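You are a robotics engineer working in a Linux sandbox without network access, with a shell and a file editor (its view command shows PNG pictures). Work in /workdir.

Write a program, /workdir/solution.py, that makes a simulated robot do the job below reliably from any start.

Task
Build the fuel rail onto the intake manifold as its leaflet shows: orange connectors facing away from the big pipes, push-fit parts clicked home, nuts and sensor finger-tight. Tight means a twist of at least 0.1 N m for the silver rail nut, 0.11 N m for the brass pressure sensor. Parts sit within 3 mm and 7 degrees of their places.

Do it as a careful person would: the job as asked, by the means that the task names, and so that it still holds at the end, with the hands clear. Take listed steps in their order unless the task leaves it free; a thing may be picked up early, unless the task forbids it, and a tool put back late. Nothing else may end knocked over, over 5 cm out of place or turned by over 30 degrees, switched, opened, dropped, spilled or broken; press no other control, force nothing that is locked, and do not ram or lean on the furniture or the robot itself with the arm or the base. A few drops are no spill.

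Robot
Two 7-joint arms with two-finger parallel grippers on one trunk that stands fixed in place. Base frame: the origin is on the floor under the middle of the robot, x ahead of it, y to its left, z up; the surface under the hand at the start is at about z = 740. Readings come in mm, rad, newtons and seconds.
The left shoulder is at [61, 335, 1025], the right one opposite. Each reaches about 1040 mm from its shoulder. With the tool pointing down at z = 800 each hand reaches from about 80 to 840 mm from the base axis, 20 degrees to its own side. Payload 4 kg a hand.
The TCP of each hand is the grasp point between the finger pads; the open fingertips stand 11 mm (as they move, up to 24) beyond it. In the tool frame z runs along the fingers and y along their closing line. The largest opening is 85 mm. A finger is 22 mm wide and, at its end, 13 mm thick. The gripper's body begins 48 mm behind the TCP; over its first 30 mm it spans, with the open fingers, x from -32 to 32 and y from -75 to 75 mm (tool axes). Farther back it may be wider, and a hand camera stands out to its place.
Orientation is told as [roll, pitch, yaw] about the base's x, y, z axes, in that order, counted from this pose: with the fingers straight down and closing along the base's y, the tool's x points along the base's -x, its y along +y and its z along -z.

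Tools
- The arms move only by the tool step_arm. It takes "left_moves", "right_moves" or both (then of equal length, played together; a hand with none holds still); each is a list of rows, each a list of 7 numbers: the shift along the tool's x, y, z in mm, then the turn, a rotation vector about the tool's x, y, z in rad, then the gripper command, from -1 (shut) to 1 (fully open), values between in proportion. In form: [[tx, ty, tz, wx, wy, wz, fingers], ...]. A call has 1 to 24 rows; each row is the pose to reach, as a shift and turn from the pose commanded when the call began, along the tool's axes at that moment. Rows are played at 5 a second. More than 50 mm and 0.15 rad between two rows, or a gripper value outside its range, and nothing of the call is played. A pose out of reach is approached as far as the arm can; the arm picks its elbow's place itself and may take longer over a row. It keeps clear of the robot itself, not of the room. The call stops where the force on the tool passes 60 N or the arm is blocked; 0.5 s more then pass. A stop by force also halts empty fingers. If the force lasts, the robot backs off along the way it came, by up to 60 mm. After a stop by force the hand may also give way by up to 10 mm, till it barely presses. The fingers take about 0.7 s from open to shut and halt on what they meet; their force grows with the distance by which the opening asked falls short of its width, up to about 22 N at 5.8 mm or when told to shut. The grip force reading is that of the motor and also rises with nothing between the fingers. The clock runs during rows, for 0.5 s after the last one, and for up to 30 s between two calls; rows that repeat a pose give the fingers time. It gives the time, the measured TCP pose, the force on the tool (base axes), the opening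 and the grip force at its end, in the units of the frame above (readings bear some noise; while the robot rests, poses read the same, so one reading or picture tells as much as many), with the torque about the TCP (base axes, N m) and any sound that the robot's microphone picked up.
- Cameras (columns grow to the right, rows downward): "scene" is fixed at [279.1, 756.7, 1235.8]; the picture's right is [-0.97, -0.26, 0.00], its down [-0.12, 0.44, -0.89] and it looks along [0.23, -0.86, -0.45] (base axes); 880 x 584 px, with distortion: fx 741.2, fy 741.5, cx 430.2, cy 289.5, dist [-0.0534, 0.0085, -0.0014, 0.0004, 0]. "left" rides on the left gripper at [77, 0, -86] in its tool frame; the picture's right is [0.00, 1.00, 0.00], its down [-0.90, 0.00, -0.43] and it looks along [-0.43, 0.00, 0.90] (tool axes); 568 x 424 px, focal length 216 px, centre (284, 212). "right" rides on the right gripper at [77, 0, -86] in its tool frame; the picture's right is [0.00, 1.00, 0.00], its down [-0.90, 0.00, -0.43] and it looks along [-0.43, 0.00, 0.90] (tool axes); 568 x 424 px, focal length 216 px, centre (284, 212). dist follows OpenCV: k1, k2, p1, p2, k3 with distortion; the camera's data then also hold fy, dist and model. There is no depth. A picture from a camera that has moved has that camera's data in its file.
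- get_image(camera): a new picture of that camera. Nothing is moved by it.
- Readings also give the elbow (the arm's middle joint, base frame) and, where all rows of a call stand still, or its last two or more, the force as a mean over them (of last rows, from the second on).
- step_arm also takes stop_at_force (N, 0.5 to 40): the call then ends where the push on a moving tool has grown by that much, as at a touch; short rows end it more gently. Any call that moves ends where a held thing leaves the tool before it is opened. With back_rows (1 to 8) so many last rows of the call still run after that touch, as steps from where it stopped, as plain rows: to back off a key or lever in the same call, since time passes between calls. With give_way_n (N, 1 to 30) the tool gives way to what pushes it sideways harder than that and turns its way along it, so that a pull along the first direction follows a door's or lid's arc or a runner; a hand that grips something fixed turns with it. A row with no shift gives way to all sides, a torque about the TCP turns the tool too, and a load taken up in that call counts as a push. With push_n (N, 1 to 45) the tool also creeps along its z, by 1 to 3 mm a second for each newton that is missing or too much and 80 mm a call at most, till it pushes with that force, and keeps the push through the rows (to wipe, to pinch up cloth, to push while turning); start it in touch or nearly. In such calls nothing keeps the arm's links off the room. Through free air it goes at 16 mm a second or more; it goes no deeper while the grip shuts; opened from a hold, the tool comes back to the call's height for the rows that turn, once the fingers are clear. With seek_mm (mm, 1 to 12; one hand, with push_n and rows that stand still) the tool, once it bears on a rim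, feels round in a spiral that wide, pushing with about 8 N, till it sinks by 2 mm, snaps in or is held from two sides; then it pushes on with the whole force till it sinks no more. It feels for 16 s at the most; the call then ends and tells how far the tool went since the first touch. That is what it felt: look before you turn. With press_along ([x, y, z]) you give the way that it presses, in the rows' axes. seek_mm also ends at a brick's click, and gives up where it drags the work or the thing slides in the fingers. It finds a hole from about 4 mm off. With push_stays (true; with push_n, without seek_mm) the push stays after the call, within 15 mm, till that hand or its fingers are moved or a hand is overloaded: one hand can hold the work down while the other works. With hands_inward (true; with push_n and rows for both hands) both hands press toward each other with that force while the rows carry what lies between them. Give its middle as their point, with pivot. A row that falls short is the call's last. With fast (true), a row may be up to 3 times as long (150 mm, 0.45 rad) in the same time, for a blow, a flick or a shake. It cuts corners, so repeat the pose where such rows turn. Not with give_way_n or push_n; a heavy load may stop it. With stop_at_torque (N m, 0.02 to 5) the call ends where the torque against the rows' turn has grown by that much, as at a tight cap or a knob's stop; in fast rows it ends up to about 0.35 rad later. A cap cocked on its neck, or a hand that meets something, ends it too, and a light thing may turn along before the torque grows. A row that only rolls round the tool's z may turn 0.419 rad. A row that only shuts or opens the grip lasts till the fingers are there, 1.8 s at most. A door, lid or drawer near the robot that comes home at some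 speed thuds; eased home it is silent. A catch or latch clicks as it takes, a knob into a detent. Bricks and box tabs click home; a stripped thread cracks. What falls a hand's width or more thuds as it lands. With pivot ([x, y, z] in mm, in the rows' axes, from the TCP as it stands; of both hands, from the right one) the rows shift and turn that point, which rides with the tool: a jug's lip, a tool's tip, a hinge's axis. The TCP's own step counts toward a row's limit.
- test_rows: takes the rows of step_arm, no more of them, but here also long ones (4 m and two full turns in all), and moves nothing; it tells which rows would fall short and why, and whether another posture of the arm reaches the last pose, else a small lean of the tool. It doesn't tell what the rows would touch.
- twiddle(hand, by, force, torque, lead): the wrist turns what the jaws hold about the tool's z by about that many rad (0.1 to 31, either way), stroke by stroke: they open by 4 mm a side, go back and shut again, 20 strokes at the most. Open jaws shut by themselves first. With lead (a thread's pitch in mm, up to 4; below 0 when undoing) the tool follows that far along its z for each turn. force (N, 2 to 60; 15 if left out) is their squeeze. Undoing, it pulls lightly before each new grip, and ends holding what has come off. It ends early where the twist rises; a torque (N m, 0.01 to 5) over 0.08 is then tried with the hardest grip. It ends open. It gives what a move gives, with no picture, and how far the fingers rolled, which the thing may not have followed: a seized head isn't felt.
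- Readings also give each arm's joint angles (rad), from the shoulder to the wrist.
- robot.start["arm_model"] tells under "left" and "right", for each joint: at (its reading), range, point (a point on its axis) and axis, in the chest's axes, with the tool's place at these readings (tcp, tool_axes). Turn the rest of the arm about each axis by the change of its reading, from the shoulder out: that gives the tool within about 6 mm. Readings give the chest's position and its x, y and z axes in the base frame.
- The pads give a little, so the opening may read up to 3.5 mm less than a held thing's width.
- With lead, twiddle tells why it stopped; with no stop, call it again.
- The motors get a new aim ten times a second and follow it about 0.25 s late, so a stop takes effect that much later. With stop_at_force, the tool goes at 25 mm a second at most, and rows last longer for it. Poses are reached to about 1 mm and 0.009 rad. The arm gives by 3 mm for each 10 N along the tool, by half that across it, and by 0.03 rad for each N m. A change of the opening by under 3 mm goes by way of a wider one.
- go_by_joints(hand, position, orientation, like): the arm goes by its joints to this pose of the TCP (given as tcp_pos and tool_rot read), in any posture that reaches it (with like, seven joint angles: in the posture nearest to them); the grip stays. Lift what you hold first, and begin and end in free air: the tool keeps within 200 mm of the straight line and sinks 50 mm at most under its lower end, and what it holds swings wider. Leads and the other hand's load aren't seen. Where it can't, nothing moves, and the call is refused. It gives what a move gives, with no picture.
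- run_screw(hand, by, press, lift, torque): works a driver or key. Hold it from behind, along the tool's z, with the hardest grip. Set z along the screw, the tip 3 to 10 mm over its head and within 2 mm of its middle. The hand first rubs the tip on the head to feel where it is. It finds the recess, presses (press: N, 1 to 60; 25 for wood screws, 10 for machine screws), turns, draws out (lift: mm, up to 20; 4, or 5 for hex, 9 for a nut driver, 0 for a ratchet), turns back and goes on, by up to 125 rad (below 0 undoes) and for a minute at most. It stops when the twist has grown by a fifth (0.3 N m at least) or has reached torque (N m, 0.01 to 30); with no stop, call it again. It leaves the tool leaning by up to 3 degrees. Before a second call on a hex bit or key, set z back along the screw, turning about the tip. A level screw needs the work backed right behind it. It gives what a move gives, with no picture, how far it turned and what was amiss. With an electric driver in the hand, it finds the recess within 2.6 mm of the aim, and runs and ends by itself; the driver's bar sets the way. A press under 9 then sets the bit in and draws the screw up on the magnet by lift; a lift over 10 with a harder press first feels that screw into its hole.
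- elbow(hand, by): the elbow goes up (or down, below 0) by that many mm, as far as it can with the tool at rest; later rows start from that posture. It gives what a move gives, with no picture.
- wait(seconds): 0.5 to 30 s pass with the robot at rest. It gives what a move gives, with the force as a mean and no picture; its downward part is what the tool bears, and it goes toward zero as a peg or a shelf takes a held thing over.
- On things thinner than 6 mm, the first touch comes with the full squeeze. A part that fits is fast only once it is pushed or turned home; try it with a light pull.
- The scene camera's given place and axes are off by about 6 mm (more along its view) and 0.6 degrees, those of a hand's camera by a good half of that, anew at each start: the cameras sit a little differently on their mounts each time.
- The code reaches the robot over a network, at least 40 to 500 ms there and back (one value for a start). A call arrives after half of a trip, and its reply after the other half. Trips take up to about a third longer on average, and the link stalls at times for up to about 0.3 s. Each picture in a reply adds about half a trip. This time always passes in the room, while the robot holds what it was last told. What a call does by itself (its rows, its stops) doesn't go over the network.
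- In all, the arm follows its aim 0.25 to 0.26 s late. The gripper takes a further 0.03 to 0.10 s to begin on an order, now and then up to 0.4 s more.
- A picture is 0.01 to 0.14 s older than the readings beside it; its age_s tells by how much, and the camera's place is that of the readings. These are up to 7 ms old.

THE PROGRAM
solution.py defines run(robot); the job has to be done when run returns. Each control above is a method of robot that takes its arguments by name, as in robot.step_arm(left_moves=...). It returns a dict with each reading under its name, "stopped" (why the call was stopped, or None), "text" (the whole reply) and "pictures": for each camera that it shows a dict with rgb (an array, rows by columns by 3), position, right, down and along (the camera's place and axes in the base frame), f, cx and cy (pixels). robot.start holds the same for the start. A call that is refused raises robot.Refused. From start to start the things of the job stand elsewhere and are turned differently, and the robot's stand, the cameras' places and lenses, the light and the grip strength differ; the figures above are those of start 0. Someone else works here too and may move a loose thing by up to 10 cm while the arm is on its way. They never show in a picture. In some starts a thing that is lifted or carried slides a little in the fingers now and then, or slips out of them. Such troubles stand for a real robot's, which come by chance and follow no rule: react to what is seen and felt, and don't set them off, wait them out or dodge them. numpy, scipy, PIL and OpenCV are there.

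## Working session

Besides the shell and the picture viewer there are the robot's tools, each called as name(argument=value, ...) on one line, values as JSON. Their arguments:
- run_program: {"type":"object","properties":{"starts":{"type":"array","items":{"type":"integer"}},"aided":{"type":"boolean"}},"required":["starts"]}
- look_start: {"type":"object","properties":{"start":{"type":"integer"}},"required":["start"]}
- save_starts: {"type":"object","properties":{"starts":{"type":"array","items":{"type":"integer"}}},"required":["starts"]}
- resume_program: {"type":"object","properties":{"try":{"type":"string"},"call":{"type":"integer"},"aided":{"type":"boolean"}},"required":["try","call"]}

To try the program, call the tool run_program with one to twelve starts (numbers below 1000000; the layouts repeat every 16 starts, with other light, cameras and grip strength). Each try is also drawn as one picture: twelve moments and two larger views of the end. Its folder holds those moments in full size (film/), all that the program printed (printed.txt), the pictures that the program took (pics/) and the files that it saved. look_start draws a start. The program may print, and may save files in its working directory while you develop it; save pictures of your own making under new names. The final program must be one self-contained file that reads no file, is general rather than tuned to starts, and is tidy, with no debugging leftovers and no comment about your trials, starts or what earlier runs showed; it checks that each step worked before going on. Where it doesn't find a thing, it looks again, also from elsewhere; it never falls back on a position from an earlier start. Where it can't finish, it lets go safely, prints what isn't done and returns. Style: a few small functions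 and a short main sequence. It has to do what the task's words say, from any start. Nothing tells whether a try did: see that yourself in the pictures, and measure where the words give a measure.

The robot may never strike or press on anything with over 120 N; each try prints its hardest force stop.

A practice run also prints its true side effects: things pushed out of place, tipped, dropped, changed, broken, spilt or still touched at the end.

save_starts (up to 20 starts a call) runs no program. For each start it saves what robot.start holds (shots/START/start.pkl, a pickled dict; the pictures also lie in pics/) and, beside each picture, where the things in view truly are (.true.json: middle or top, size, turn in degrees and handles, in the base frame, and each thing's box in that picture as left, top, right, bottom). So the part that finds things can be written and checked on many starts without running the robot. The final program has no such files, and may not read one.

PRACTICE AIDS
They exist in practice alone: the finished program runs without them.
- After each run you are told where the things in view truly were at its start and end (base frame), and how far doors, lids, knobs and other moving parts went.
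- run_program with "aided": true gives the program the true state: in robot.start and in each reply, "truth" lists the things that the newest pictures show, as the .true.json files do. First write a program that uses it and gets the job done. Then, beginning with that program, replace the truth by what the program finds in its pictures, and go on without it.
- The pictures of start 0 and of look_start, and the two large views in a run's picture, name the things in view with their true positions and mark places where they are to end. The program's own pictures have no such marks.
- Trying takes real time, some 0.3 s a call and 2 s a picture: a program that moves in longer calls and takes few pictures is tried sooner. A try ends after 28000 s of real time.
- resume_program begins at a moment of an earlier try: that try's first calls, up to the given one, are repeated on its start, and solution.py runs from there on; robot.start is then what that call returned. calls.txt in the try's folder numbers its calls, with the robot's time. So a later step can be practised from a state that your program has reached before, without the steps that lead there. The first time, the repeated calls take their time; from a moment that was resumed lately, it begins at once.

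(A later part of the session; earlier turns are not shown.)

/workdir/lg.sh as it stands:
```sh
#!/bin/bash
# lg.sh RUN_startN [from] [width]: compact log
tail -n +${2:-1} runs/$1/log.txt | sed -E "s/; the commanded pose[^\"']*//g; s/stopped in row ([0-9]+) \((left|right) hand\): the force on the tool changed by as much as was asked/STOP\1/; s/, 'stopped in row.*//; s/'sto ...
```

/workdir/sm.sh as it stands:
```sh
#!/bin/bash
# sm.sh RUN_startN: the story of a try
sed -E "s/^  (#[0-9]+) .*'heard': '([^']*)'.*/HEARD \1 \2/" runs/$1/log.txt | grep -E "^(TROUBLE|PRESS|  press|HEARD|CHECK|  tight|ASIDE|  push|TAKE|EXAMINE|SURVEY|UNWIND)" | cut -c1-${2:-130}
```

```bash
cd /workdir && grep -n "TAKE injector right 17 lean 0.196" runs/027_start61/log.txt; n=$(grep -n "TAKE injector right 17 lean 0.196" runs/027_start61/log.txt | cut -d: -f1); ./lg.sh 027_start61 $((n-12)) | head -40; echo; n=$(grep -n "TAKE rail" runs/027_start63/log.txt | cut -d: -f1); ./lg.sh 027_start63 $((n-12)) | head -90
```

```text
539:TAKE injector right 17 lean 0.196 2.777 T 0.0 [337.2 -120.0 749.0] tilt 90.0 yaw 90.0
 #354 l 659.5 [308.9 80.3 820.3] h0.08 w 25.7 
 #355 look l
 #356 l 661.1 [335.8 143.2 823.0] h0.08 w 25.7 Mz 0.04 
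 #357 look l
 #358 l 674.7 [311.3 86.2 820.2] h-2.93 w 25.7 
 #359 l 675.8 [309.9 83.4 820.4] h-3.06 w 25.7 
 #360 look l
 #361 l 677.5 [300.2 204.4 821.0] h-3.06 w 25.7 
 #362 look l
 #363 l 679.1 [275.2 140.9 822.4] h-3.06 w 25.7 
 #364 look l
EXAMINE injector [267.2 138.8 747.5] tilt 88.6 yaw 67.3 -> [266.7 140.4 747.4] tilt 89.8 yaw 89.9 0.474
TAKE injector right 17 lean 0.196 2.777 T 0.0 [337.2 -120.0 749.0] tilt 90.0 yaw 90.0
 #365 r 696.3 [379.7 -489.2 1058.6] h0.00 w 25.6 
 #366 l 701.8 [371.2 460.8 1037.9] h-0.25 w 25.7 
 #367 l 703.0 [380.3 488.6 1058.9] h-0.00 w 25.7 
 #368 r 707.1 [297.4 141.9 807.9] h0.07 w 25.6 
 #369 r 709.4 [295.2 142.6 773.2] h0.07 w 25.6 Mz -0.03 
 #370 r 710.8 [296.2 142.5 766.0] h0.07 w 25.6 Mz 0.03 
 #371 r 711.9 [296.2 142.6 766.0] h0.07 w 16.7 Mz -0.03 
 #372 r 713.9 [296.7 142.4 796.2] h0.07 w 16.7 Mz -0.04 
 #373 r 716.8 [317.5 29.2 807.6] h0.80 l-0.03,0.00 w 0.0 {'stopped in row 10 (right hand): the held thing left the tool','heard': 'thud'}
TROUBLE the right hand did not get through: stopped in row 10 (right hand): the held thing left the tool
 #374 r 717.9 [317.0 29.9 807.7] h0.80 l-0.03,0.00 w 8.1 
 #375 r 720.1 [314.6 30.1 843.4] h0.80 l-0.03,-0.00 w 8.1 
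 #376 r 721.6 [314.5 30.4 843.3] h0.80 l-0.03,0.00 w 85.4 
 #377 r 723.9 [305.6 -15.3 905.5] h0.00 w 85.4 
 #378 look r
 #379 r 725.8 [438.5 -13.2 908.6] h0.00 w 85.4 Mz -0.03 
 #380 look r
 #381 r 727.8 [582.2 -5.1 902.9] h0.00 w 85.4 
 #382 look r
 #383 r 729.9 [539.7 -167.1 903.1] h0.00 w 85.4 
 #384 look r
 #385 r 731.6 [430.9 -164.9 904.5] h0.00 w 85.4 
 #386 look r
 #387 r 733.4 [305.9 -164.8 901.8] h0.00 w 85.4 
 #388 look r
 #389 l 735.2 [380.0 488.3 1059.1] h-0.00 w 85.2 
 #390 r 737.9 [376.9 -488.5 1060.4] h-0.00 w 85.4 

 #403 r 1037.7 [520.4 -75.6 873.3] h0.05 w 0.0 
 #404 r 1039.0 [522.6 -76.7 858.5] h0.05 w 0.0 Mz 0.03 
 #405 r 1041.4 [522.5 -76.2 854.2] h0.05 w 0.0 {"STOP9's line,as far along as the tool got",'heard': 'snap'}
 press 6 0.383 0
 #406 r 1042.2 [523.9 -78.9 874.6] h0.05 w 0.0 
 #407 r 1048.6 [663.8 -98.4 840.0] h2.36 w 0.0 
 #408 look r
 #409 r 1051.3 [749.3 -12.6 984.5] h2.36 l-0.27,-0.13 w 0.0 
 #410 look r
 #411 r 1053.9 [685.0 -33.3 854.9] h2.36 w 0.0 
 #412 look r
EXAMINE rail [706.5 -54.0 761.3] tilt 0.4 yaw 91.5 -> [706.7 -53.4 761.4] tilt 0.3 yaw 91.5 0.646
TAKE rail right 20 lean 20.904 20.904 T 0.0 [681.7 -53.4 761.4] tilt 0.3 yaw 91.5
 #413 r 1057.5 [685.0 -33.1 855.4] h2.36 w 27.6 
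 #414 r 1063.1 [696.1 -92.4 942.6] h0.00 l-0.12,-0.00 w 27.6 
 #415 r 1065.1 [696.7 -93.7 840.3] h0.01 l-0.37,0.00 w 27.6 Mz 0.03 
 #416 r 1067.2 [695.7 -92.4 803.1] h0.01 l-0.37,-0.01 w 27.6 
 #417 r 1068.6 [695.5 -92.3 796.0] h0.01 l-0.37,-0.01 w 27.6 
 #418 r 1069.8 [696.9 -93.4 796.1] h0.01 l-0.37,-0.00 w 19.3 F [0.6,-2.2,0.1] Mz -0.05 
 #419 r 1071.8 [696.1 -92.4 825.9] h0.01 l-0.37,-0.00 w 19.3 F [0.2,0.6,-4.8] 
 #420 r 1074.9 [671.0 -93.4 827.4] h0.01 l-0.36,-0.00 w 0.0 F [0.1,-1.2,-3.0] Mz 0.03 {'stopped in row 11 (right hand): the held thing left the tool'}
TROUBLE the right hand did not get through: stopped in row 11 (right hand): the held thing left the tool
 #421 r 1075.8 [672.1 -92.2 830.0] h0.01 l-0.37,-0.01 w 7.9 Mz 0.03 
 #422 r 1077.8 [659.7 -93.0 862.6] h0.01 l-0.37,-0.01 w 7.9 Mz 0.03 
 #423 r 1079.2 [659.6 -93.0 862.3] h0.01 l-0.37,-0.01 w 85.3 
 #424 r 1082.8 [305.4 -114.4 905.7] h0.00 w 85.3 Mz -0.03 
 #425 look r
 #426 r 1084.6 [442.0 -114.7 905.4] h0.00 w 85.3 
 #427 look r
 #428 r 1086.4 [580.8 -104.3 904.3] h0.00 w 85.3 
 #429 look r
 #430 r 1088.1 [540.8 -262.6 905.3] h-0.00 w 85.3 
 #431 look r
 #432 r 1089.8 [428.2 -264.0 903.6] h-0.00 w 85.3 
 #433 look r
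 #434 r 1091.4 [305.6 -264.4 906.6] h0.00 w 85.3 
 #435 look r
 #436 l 1093.2 [381.5 489.6 1061.9] h0.00 w 85.0 
 #437 r 1095.4 [380.0 -490.5 1062.2] h0.00 w 85.3 Mz -0.03 
 #438 l 1098.8 [306.5 33.0 904.8] h0.00 w 85.0 Mz -0.03 
 #439 look l
 #440 l 1100.3 [442.0 35.1 906.1] h0.00 w 85.0 
 #441 look l
 #442 l 1102.1 [582.0 54.3 906.0] h0.00 w 85.0 
 #443 look l
 #444 l 1104.1 [559.7 225.1 906.6] h0.00 w 85.0 
 #445 look l
 #446 l 1105.6 [431.5 224.8 904.2] h0.00 w 85.0 
 #447 look l
 #448 l 1107.2 [303.9 216.1 903.1] h0.00 w 85.0 
 #449 look l
manifold agreement 0.627
rail agreement 0.635
 found damper 0.566
 found sensor 0.391
 found cap 0.718
 found cap 0.681
 found nut 0.748
 found nut 0.715
SURVEY [520.5 -29.4 740.0] tilt 0.0 yaw -87.3 
 rail [688.5 -61.4 761.3] tilt 0.3 yaw 98.0 
 damper [357.4 -234.0 739.5] tilt 0.0 yaw 0.9 
 sensor [375.6 -127.1 739.6] tilt 0.1 yaw -97.6 
 cap [494.6 -265.4 739.5] tilt 0.0 yaw 69.4 
 cap [460.5 -172.0 739.8] tilt 0.0 yaw -125.0 
 nut [352.3 -59.1 739.8] tilt 0.0 yaw -95.5 
 nut [464.1 -132.0 739.8] tilt 0.0 yaw 119.2
TROUBLE there is no way to move the rail
 #450 l 1139.3 [305.1 216.0 939.3] h-0.00 w 85.0 Mz 0.03 
 #451 l 1141.1 [355.9 84.2 902.5] h-0.00 w 85.0 
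 #452 look l
 #453 l 1142.7 [490.4 86.8 903.3] h-0.00 w 85.0 
 #454 look l
 #455 l 1144.4 [629.0 106.0 907.1] h-0.00 w 85.0 
 #456 look l
 #457 l 1146.3 [609.4 275.4 907.2] h0.00 w 85.0 
 #458 look l
 #459 l 1147.9 [480.5 273.4 903.3] h0.00 w 85.0 
 #460 look l
 #461 l 1149.5 [355.4 262.5 904.7] h0.00 w 85.0 Mz -0.03 
 #462 look l
 #463 l 1151.8 [378.8 489.7 1060.7] h0.00 w 85.0 Mz 0.04 
 #464 r 1154.8 [356.6 -66.8 902.4] h0.00 w 85.3 
 #465 look r
 #466 r 1156.4 [491.2 -65.2 904.3] h0.00 w 85.3 
 #467 look r
 #468 r 1158.2 [630.6 -53.4 903.3] h0.00 w 85.3 Mz 0.03 
 #469 look r
 #470 r 1159.9 [591.7 -212.6 905.0] h0.00 w 85.3 
 #471 look r
```

View /workdir/runs/027_start63/film.png

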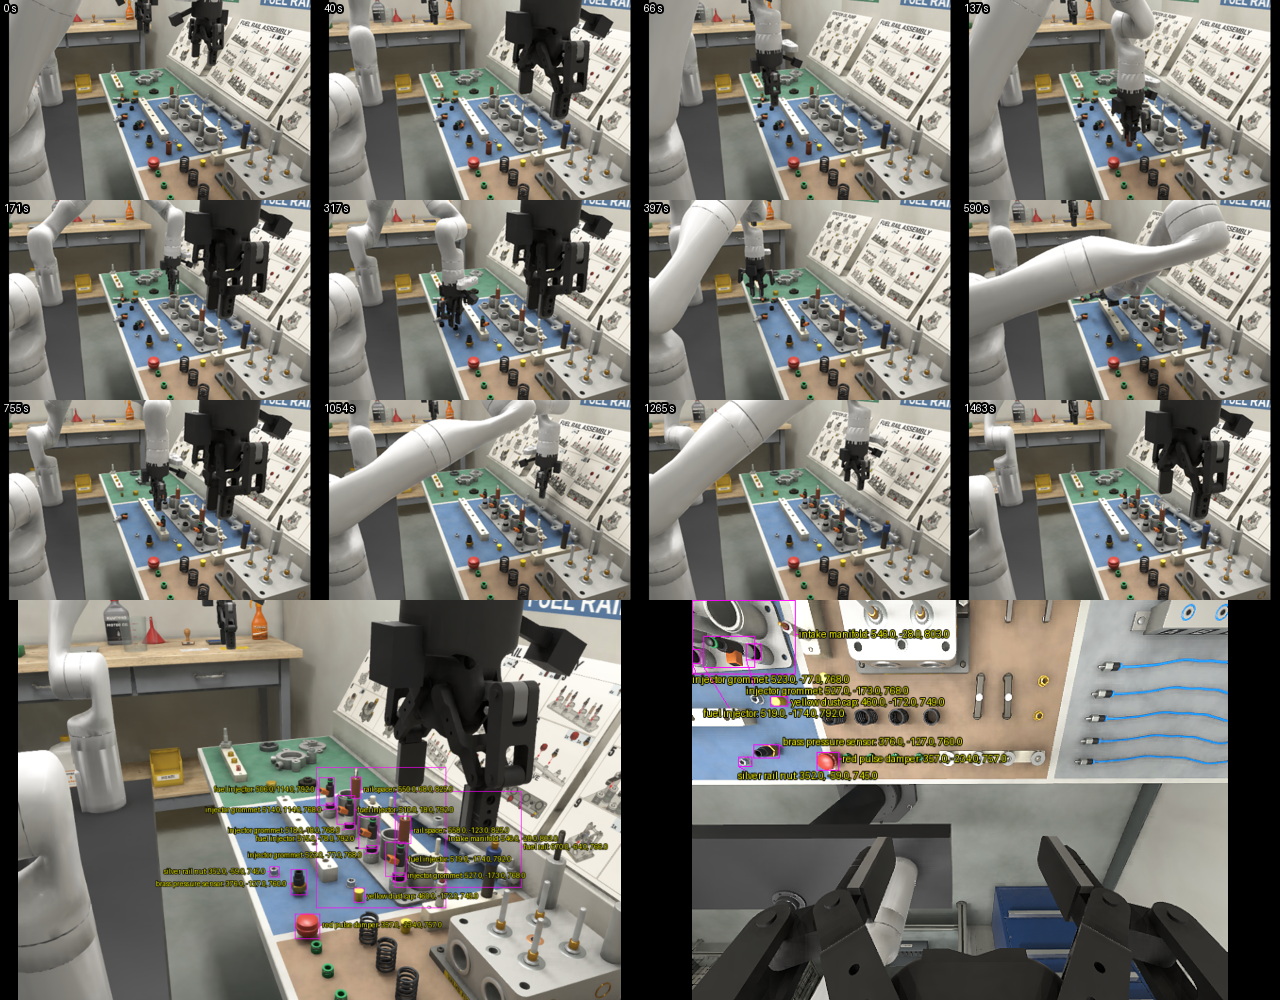

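```bash
cd /workdir
./sm.sh 027_start53 170 | grep -n -E "injector|HEARD|press|push|rail" | head -70; cat dev/lib.py; cat dev/p2.py
```

```text
7:HEARD #93 thud
27:EXAMINE injector [405.2 -19.9 747.5] tilt 89.6 yaw -99.5 -> [405.2 -19.3 747.5] tilt 89.7 yaw -90.2 0.649
28:TAKE injector left 17 lean 29.711 60.0 T 0.0 [435.1 -35.6 756.1] tilt 0.0 yaw -90.0
29:EXAMINE injector [435.1 -35.6 744.1] tilt 0.0 yaw -90.0 -> [434.8 -35.7 744.6] tilt 0.8 yaw -73.1 0.556
30:TAKE injector left 17 lean 0.802 0.315 T 0.0 [506.0 196.9 753.4] tilt 0.3 yaw -89.9
31:HEARD #276 snap
32:  push -0.356
33:CHECK injector 1 [-0.4 -0.4 0.8] tilt 0.3 yaw -0.7 0.63 -1
34:EXAMINE injector [634.3 272.9 747.7] tilt 90.0 yaw -123.7 -> [634.3 272.4 748.1] tilt 89.8 yaw -130.5 0.691
35:TAKE injector left 17 lean 44.755 45.0 T 0.0 [435.0 227.4 756.1] tilt 0.0 yaw -120.0
36:EXAMINE injector [435.0 227.4 744.1] tilt 0.0 yaw -120.0 -> [434.5 227.8 744.8] tilt 0.9 yaw -99.1 0.568
37:TAKE injector left 17 lean 0.928 0.315 T 0.0 [505.9 100.4 753.2] tilt 0.3 yaw -89.9
38:HEARD #313 snap
39:  push 0.049
40:CHECK injector 1 [-0.1 -0.4 0.2] tilt 0.2 yaw 1.7 0.593 -1
41:EXAMINE injector [360.3 252.0 747.4] tilt 89.4 yaw -160.7 -> [360.2 251.6 746.9] tilt 89.5 yaw -162.4 0.649
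42:TAKE injector left 76 lean 16.499 15.0 T 0.0 [336.9 -50.2 747.6] tilt 90.0 yaw 90.0
43:EXAMINE injector [336.9 -50.2 747.6] tilt 90.0 yaw 90.0 -> [338.8 -50.4 747.0] tilt 89.5 yaw 156.0 0.499
44:TAKE injector right 17 lean 29.469 60.0 T 0.0 [435.0 227.4 756.1] tilt 0.0 yaw 60.0
45:EXAMINE injector [435.0 227.4 744.1] tilt 0.0 yaw 60.0 -> [435.7 226.2 744.3] tilt 0.7 yaw 61.9 0.612
46:TAKE injector left 17 lean 0.684 0.259 T 0.0 [505.9 4.9 753.4] tilt 0.3 yaw -89.9
47:HEARD #386 snap
48:  push 5.565
49:CHECK injector 1 [1.0 0.2 0.1] tilt 0.8 yaw 3.5 0.346 -1
50:EXAMINE injector [333.4 329.1 747.3] tilt 89.9 yaw 56.0 -> [334.0 329.5 747.3] tilt 89.0 yaw 32.9 0.565
51:TAKE injector left 17 lean 28.984 60.0 T 0.0 [435.0 177.4 756.1] tilt 0.0 yaw 60.0
52:EXAMINE injector [435.0 177.4 744.1] tilt 0.0 yaw 60.0 -> [435.1 177.7 744.9] tilt 0.4 yaw 65.5 0.55
53:TAKE injector left 17 lean 0.443 0.288 T 0.0 [505.7 -90.9 753.4] tilt 0.3 yaw -90.0
54:  push -0.236
55:  push -0.236
56:PRESS injector [505.7 -91.2 753.5] tilt 0.3 yaw -90.0 15 0.174
57:HEARD #435 snap
58:  press 18 0.626 -1
59:CHECK injector 1 [-0.0 -0.0 -0.0] tilt 0.0 yaw 0.0 0.0 -1
60:CHECK injector 3 [-0.0 -0.1 0.5] tilt 0.2 yaw 3.0 0.548 -1
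61:EXAMINE rail [625.0 52.7 772.8] tilt 0.7 yaw -89.9 -> [625.0 52.6 773.1] tilt 0.3 yaw -90.0 0.713
62:TAKE rail left 20 lean 0.187 0.463 T 0.0 [506.1 52.8 840.2] tilt 0.3 yaw -90.0
63:HEARD #460 pop, pop, pop
64:CHECK rail 1 [0.0 -0.2 -1.4] tilt 0.8 yaw 0.0 0.534 3
65:PRESS injector [506.0 196.5 753.9] tilt 0.3 yaw -90.0 3 0.528
66:HEARD #468 snap
67:  press 6 -0.17 2
68:PRESS injector [506.0 100.5 753.7] tilt 0.3 yaw -90.0 3 0.354
69:HEARD #472 snap
70:  press 6 -0.139 1
71:PRESS injector [506.0 4.5 753.5] tilt 0.3 yaw -90.0 3 0.284
72:HEARD #476 snap
73:  press 6 -0.008 0
84:HEARD #554 snap
85:  push -0.185
97:HEARD #648 snap
98:  push 0.521
102:HEARD #670 snap
103:  push 0.349
import sys,glob,re,pickle,json,time,os
os.environ['OMP_NUM_THREADS']='1'
SRC=sorted(f for f in glob.glob('/workdir/src/[a-y]_*.py'))
for f in SRC: exec(compile(open(f).read(),f,'exec'))
def log(*a): print(*[np.round(x,2).tolist() if isinstance(x,np.ndarray) else round(float(x),3) if isinstance(x,(float,np.floating)) else x for x in a])
def pstr(T): return '[%.1f %.1f %.1f] tilt %.1f yaw %.1f'%(*T[:3,3],np.degrees(tilt(T)),np.degrees(np.arctan2(T[1,0],T[0,0])))
def load(f,mount=None):
    d=pickle.load(open(f,'rb')); v=View(d['pic'],d['mount'] if mount is None else mount,placed(hand_model(d['w']),d['pose'])); v.name=f[-9:-4]; v.tool=d['pose']; v.side=d['side']; v.w=d['w']; return v
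def survey(s):
    d=glob.glob('/workdir/runs/009_start%d'%s)+glob.glob('/workdir/runs/010_start%d'%s); d=d[0]
    fs=sorted(glob.glob(d+'/v*.pkl')); M={}
    for f in fs:
        p=pickle.load(open(f,'rb')); M[p['side']]=p['mount']
    vs=[load(f,M[pickle.load(open(f,'rb'))['side']]) for f in fs]
    l=[x for x in open(d+'/log.txt') if x.startswith('mount')][-1]
    b=list(map(float,re.findall(r'\[([^\]]*)\] tilt',l)[0].split()))
    return vs,frame(b)
def truth(s):
    seen={}
    for c in ['scene','left','right']:
        for t in json.load(open(f'/workdir/shots/{s}/pics/000_{c}.true.json'))['things']: seen[(t['name'],tuple(t['centre']))]=t
    return list(seen.values())
def draw(v,items,sc=2,box=None):
    im=cv2.resize(np.ascontiguousarray(v.rgb[:,:,::-1]),None,fx=sc,fy=sc,interpolation=cv2.INTER_CUBIC)
    for pieces in items:
        e=np.vstack([outline(p,v.eye) for p in pieces])[:,:3]; e=e[~hidden(e,v.eye,pieces)]
        for u in (v.project(e)+.5)*sc-.5:
            if abs(u).max()<5000: cv2.circle(im,tuple((u*16).round().astype(int)),10,(255,0,255),-1,cv2.LINE_AA,4)
    if box is not None:
        c,r=box; c=(v.project(np.array(c,float))*sc).astype(int); r=int(r*sc)
        im=cv2.getRectSubPix(im,(2*r,2*r),(float(c[0]),float(c[1])))
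    cv2.putText(im,getattr(v,'name',''),(3,12),0,0.45,(0,255,255),1)
    return im
def sheet(ims,cols,name='s'):
    H=max(i.shape[0] for i in ims);W=max(i.shape[1] for i in ims)
    ims=[np.pad(i,((0,H-i.shape[0]),(0,W-i.shape[1]),(0,0))) for i in ims]
    while len(ims)%cols: ims.append(ims[0]*0)
    cv2.imwrite('/workdir/pics/'+name+'.png',np.vstack([np.hstack(ims[i:i+cols]) for i in range(0,len(ims),cols)]))
exec(open('/workdir/dev/lib.py').read())
def log_reply(*a): pass
class R: start={f'{s}_{k}':v for s in('left','right') for k,v in dict(tcp_pos=(400,0,1000),tool_rot=(0,0,0),gripper_width=85,**{'joint angles':[0]*7}).items()}
def mstr(p,mv):
    a,b=p@mv.hold,mv.goal@mv.hold
    return '%s%d %.0f>%.0f%s'%(mv.arm.side[0],mv.width,180-np.degrees(tilt(a)),180-np.degrees(tilt(b)),' T%.1f'%mv.tightness if mv.tightness>.5 else '')
def offline(s):
    B=Bench(R); vs,B.pose=survey(s); sv=vs[6:12]+vs[17:]; f='/workdir/dev/w%d.pkl'%s
    if os.path.exists(f): B.manifold,L=pickle.load(open(f,'rb')); B.loose=[Thing(*t) for t in L]; return B
    B.find_manifold(sv); B.find_rail(sv)
    for kind in ("injector", "damper", "sensor", "spacer", "cap", "grommet", "nut"): B.find_parts(kind,sv)
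    pickle.dump((B.manifold,[tuple(t) for t in B.loose]),open(f,'wb')); return B
FITS=[]
def log(*a):
    FITS.append(a)
    if a[0] in('ASIDE','TROUBLE'): OUT.append(' '.join(map(str,a)))
Bench.examine=lambda self,thing,*a: thing
def take(bench,thing,move):
    bench.loose=bench.but(thing); OUT.append(thing.kind[:3]+' '+mstr(thing.pose,move))
def put_down(bench,kind,held,move): bench.loose.append(Thing(kind,raised(move.goal,-12*(kind=='injector' and tilt(move.goal)<.1)))); OUT[-1]+='~'
def install(bench,kind,held,move):
    bench.fitted.append(Thing(kind,inv(bench.manifold)@move.goal))
    if OUT[-1].endswith(' 0>0'): OUT.pop()
for s in map(int,sys.argv[1:]):
    OUT=[]; t0=time.time(); FITS.clear(); B=offline(s); print('S',s,'%.0fs'%(time.time()-t0),len(B.loose),' '.join('%s%.2f'%(a[-2][:3],a[-1]) for a in FITS if a[-1]<.5))
    for n in range(6):
        if not make_room(B): break
    OUT.append('|')
    for kind in STEPS:
        try:
            for n in range(20):
                advance(B,kind)
                if not B.missing(kind): break
            else: raise Trouble('loop')
        except Trouble as e:
            OUT.append('NONE %s %s'%(e,[pstr(inv(B.pose)@t.pose) for t in B.loose if t.kind==kind])); B.fitted+=[Thing(kind,p) for p in B.missing(kind)]; B.loose=[o for o in B.loose if o.kind!=kind]
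    print('   ','; '.join(OUT),'%.0fs'%(time.time()-t0))
import resource; print('RSS',resource.getrusage(0).ru_maxrss/1e3)
```

```bash
cd /workdir && for r in runs/02[5-7]_start*; do b=$(basename $r); echo "$b: $(./sm.sh $b | grep 'CHECK injector' | sed -E 's/.* ([13]) \[.*yaw (-?[0-9.]+) ([0-9.]+).*/\1:\2(\3)/' | tr '\n' ' ')"; done; grep -h "inhand" runs/027_start53/log.txt | head -60
```

```text
025_start33: 
025_start35: 1:-3.1(0.615) 1:1.0(0.644) 1:8.1(0.643) 3:7.3(0.647) 1:-3.9(0.456) 1:-0.5(0.402) 
025_start37: 1:1.4(0.625) 1:-1.6(0.337) 1:2.1(0.592) 1:-0.0(0.611) 
025_start46: 1:-0.8(0.338) 1:-0.7(0.355) 1:-1.7(0.545) 1:0.8(0.627) 
025_start47: 1:-1.5(0.596) 1:-1.4(0.415) 1:0.2(0.38) 1:0.6(0.396) 
026_start48: 1:-0.3(0.646) 1:-0.6(0.63) 1:2.1(0.378) 1:-1.4(0.525) 
026_start49: 1:-1.2(0.534) 1:1.6(0.346) 1:-2.5(0.618) 1:-0.4(0.334) 
026_start50: 1:1.4(0.599) 1:-1.2(0.651) 1:1.0(0.62) 1:0.4(0.356) 
026_start54: 1:1.5(0.303) 1:0.9(0.303) 1:-2.7(0.333) 1:0.1(0.284) 
026_start55: 1:3.3(0.439) 1:-5.0(0.553) 1:1.1(0.603) 1:0.9(0.609) 
026_start56: 1:0.3(0.441) 1:-0.1(0.315) 1:-0.9(0.509) 1:-1.0(0.309) 
026_start57: 1:-3.4(0.35) 1:1.8(0.637) 1:-1.9(0.331) 1:1.6(0.419) 
026_start58: 1:0.4(0.399) 1:0.2(0.539) 1:0.6(0.546) 1:-1.1(0.559) 
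026_start59: 1:0.1(0.532) 1:-0.8(0.366) 1:-1.4(0.377) 1:-1.0(0.415) 
026_start60: 1:-0.0(0.394) 1:-0.8(0.6) 1:3.0(0.437) 1:-5.6(0.406) 3:-1.5(0.428) 
027_start51: 1:0.9(0.398) 1:-1.6(0.631) 1:0.1(0.601) 1:1.5(0.584) 
027_start52: 1:-0.0(0.532) 1:-2.6(0.346) 1:-0.2(0.523) 1:-1.9(0.436) 
027_start53: 1:-0.7(0.63) 1:1.7(0.593) 1:3.5(0.346) 1:0.0(0.0) 3:3.0(0.548) 
027_start61: 1:0.5(0.303) 1:-5.9(0.33) 3:-6.9(0.407) 1:-0.4(0.559) 1:1.5(0.597) 
027_start62: 1:-1.3(0.321) 1:1.2(0.426) 1:0.1(0.483) 1:-1.3(0.504) 
027_start63: 1:1.0(0.451) 1:0.2(0.27) 1:0.5(0.509) 1:1.1(0.495) 
027_start65: 1:0.7(0.508) 1:-2.2(0.356) 1:-1.7(0.56) 1:0.1(0.611) 
027_start66: 1:1.5(0.292) 1:2.7(0.521) 1:-1.9(0.321) 1:1.4(0.504) 
027_start70: 1:-2.4(0.4) 1:1.0(0.389) 1:0.3(0.346) 1:0.4(0.397) 
027_start71: 1:0.2(0.64) 1:1.0(0.313) 1:0.6(0.362) 1:1.6(0.654) 
027_start72: 1:0.7(0.619) 1:-1.9(0.377) 1:0.4(0.448) 1:-0.2(0.341) 
027_start76: 1:-1.1(0.491) 1:2.7(0.525) 1:-0.9(0.44) 1:-0.6(0.572) 
  inhand [-0.16, -0.04, 0.44] [0.1, -0.74, -0.0] 0.789
  inhand [-0.23, -0.0, 0.42] [-0.03, 0.06, 0.04] 0.788
  inhand [-0.28, -0.03, 0.16] [0.02, 0.45, -0.0] 0.761
  inhand [-0.05, 0.01, 0.02] [-0.02, -1.53, 0.0] 0.675
  inhand [-0.1, 0.01, 0.22] [-0.0, -3.72, 0.0] 0.488
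  inhand [-0.12, 0.04, 0.68] [-0.03, -4.37, -0.01] 0.545
  inhand [-0.15, -0.05, 0.51] [0.06, -1.27, 0.0] 0.678
  inhand [-0.38, 0.0, 0.86] [0.06, 0.21, 0.03] 0.583
  inhand [-0.15, -0.08, 0.91] [-0.1, 0.49, 0.0] 0.663
  inhand [-0.34, 0.05, -0.9] [0.15, 4.2, -0.22] 0.651
  inhand [-0.25, -0.08, 0.8] [-0.27, 0.53, 0.0] 0.684
  inhand [0.33, -0.17, -0.87] [-0.15, -0.5, -0.28] 0.733
  inhand [-0.3, 0.11, 1.62] [0.25, 0.67, 0.5] 0.393
  inhand [-0.13, -0.02, 0.87] [-0.01, -0.66, -0.1] 0.328
  inhand [-0.4, -0.06, 1.32] [-0.03, -1.0, -0.12] 0.604
  inhand [-0.16, -0.03, 0.55] [-0.09, -0.33, -0.06] 0.514
  inhand [0.01, 0.09, 0.84] [-4.22, -0.88, 0.14] 0.574
  inhand [-0.1, -0.0, -1.09] [-0.0, 0.77, 0.0] 0.603
  inhand [-0.13, 0.01, -0.99] [0.0, 0.52, -0.0] 0.472
  inhand [-0.09, 0.01, 0.3] [-0.01, -0.07, -0.0] 0.473
  inhand [-0.04, 0.01, 3.28] [0.03, 6.74, -0.0] 0.479
  inhand [-0.15, 0.01, -0.82] [-0.04, 1.43, -0.0] 0.636
  inhand [0.07, -0.01, 0.79] [-0.0, 0.54, -0.02] 0.634
```

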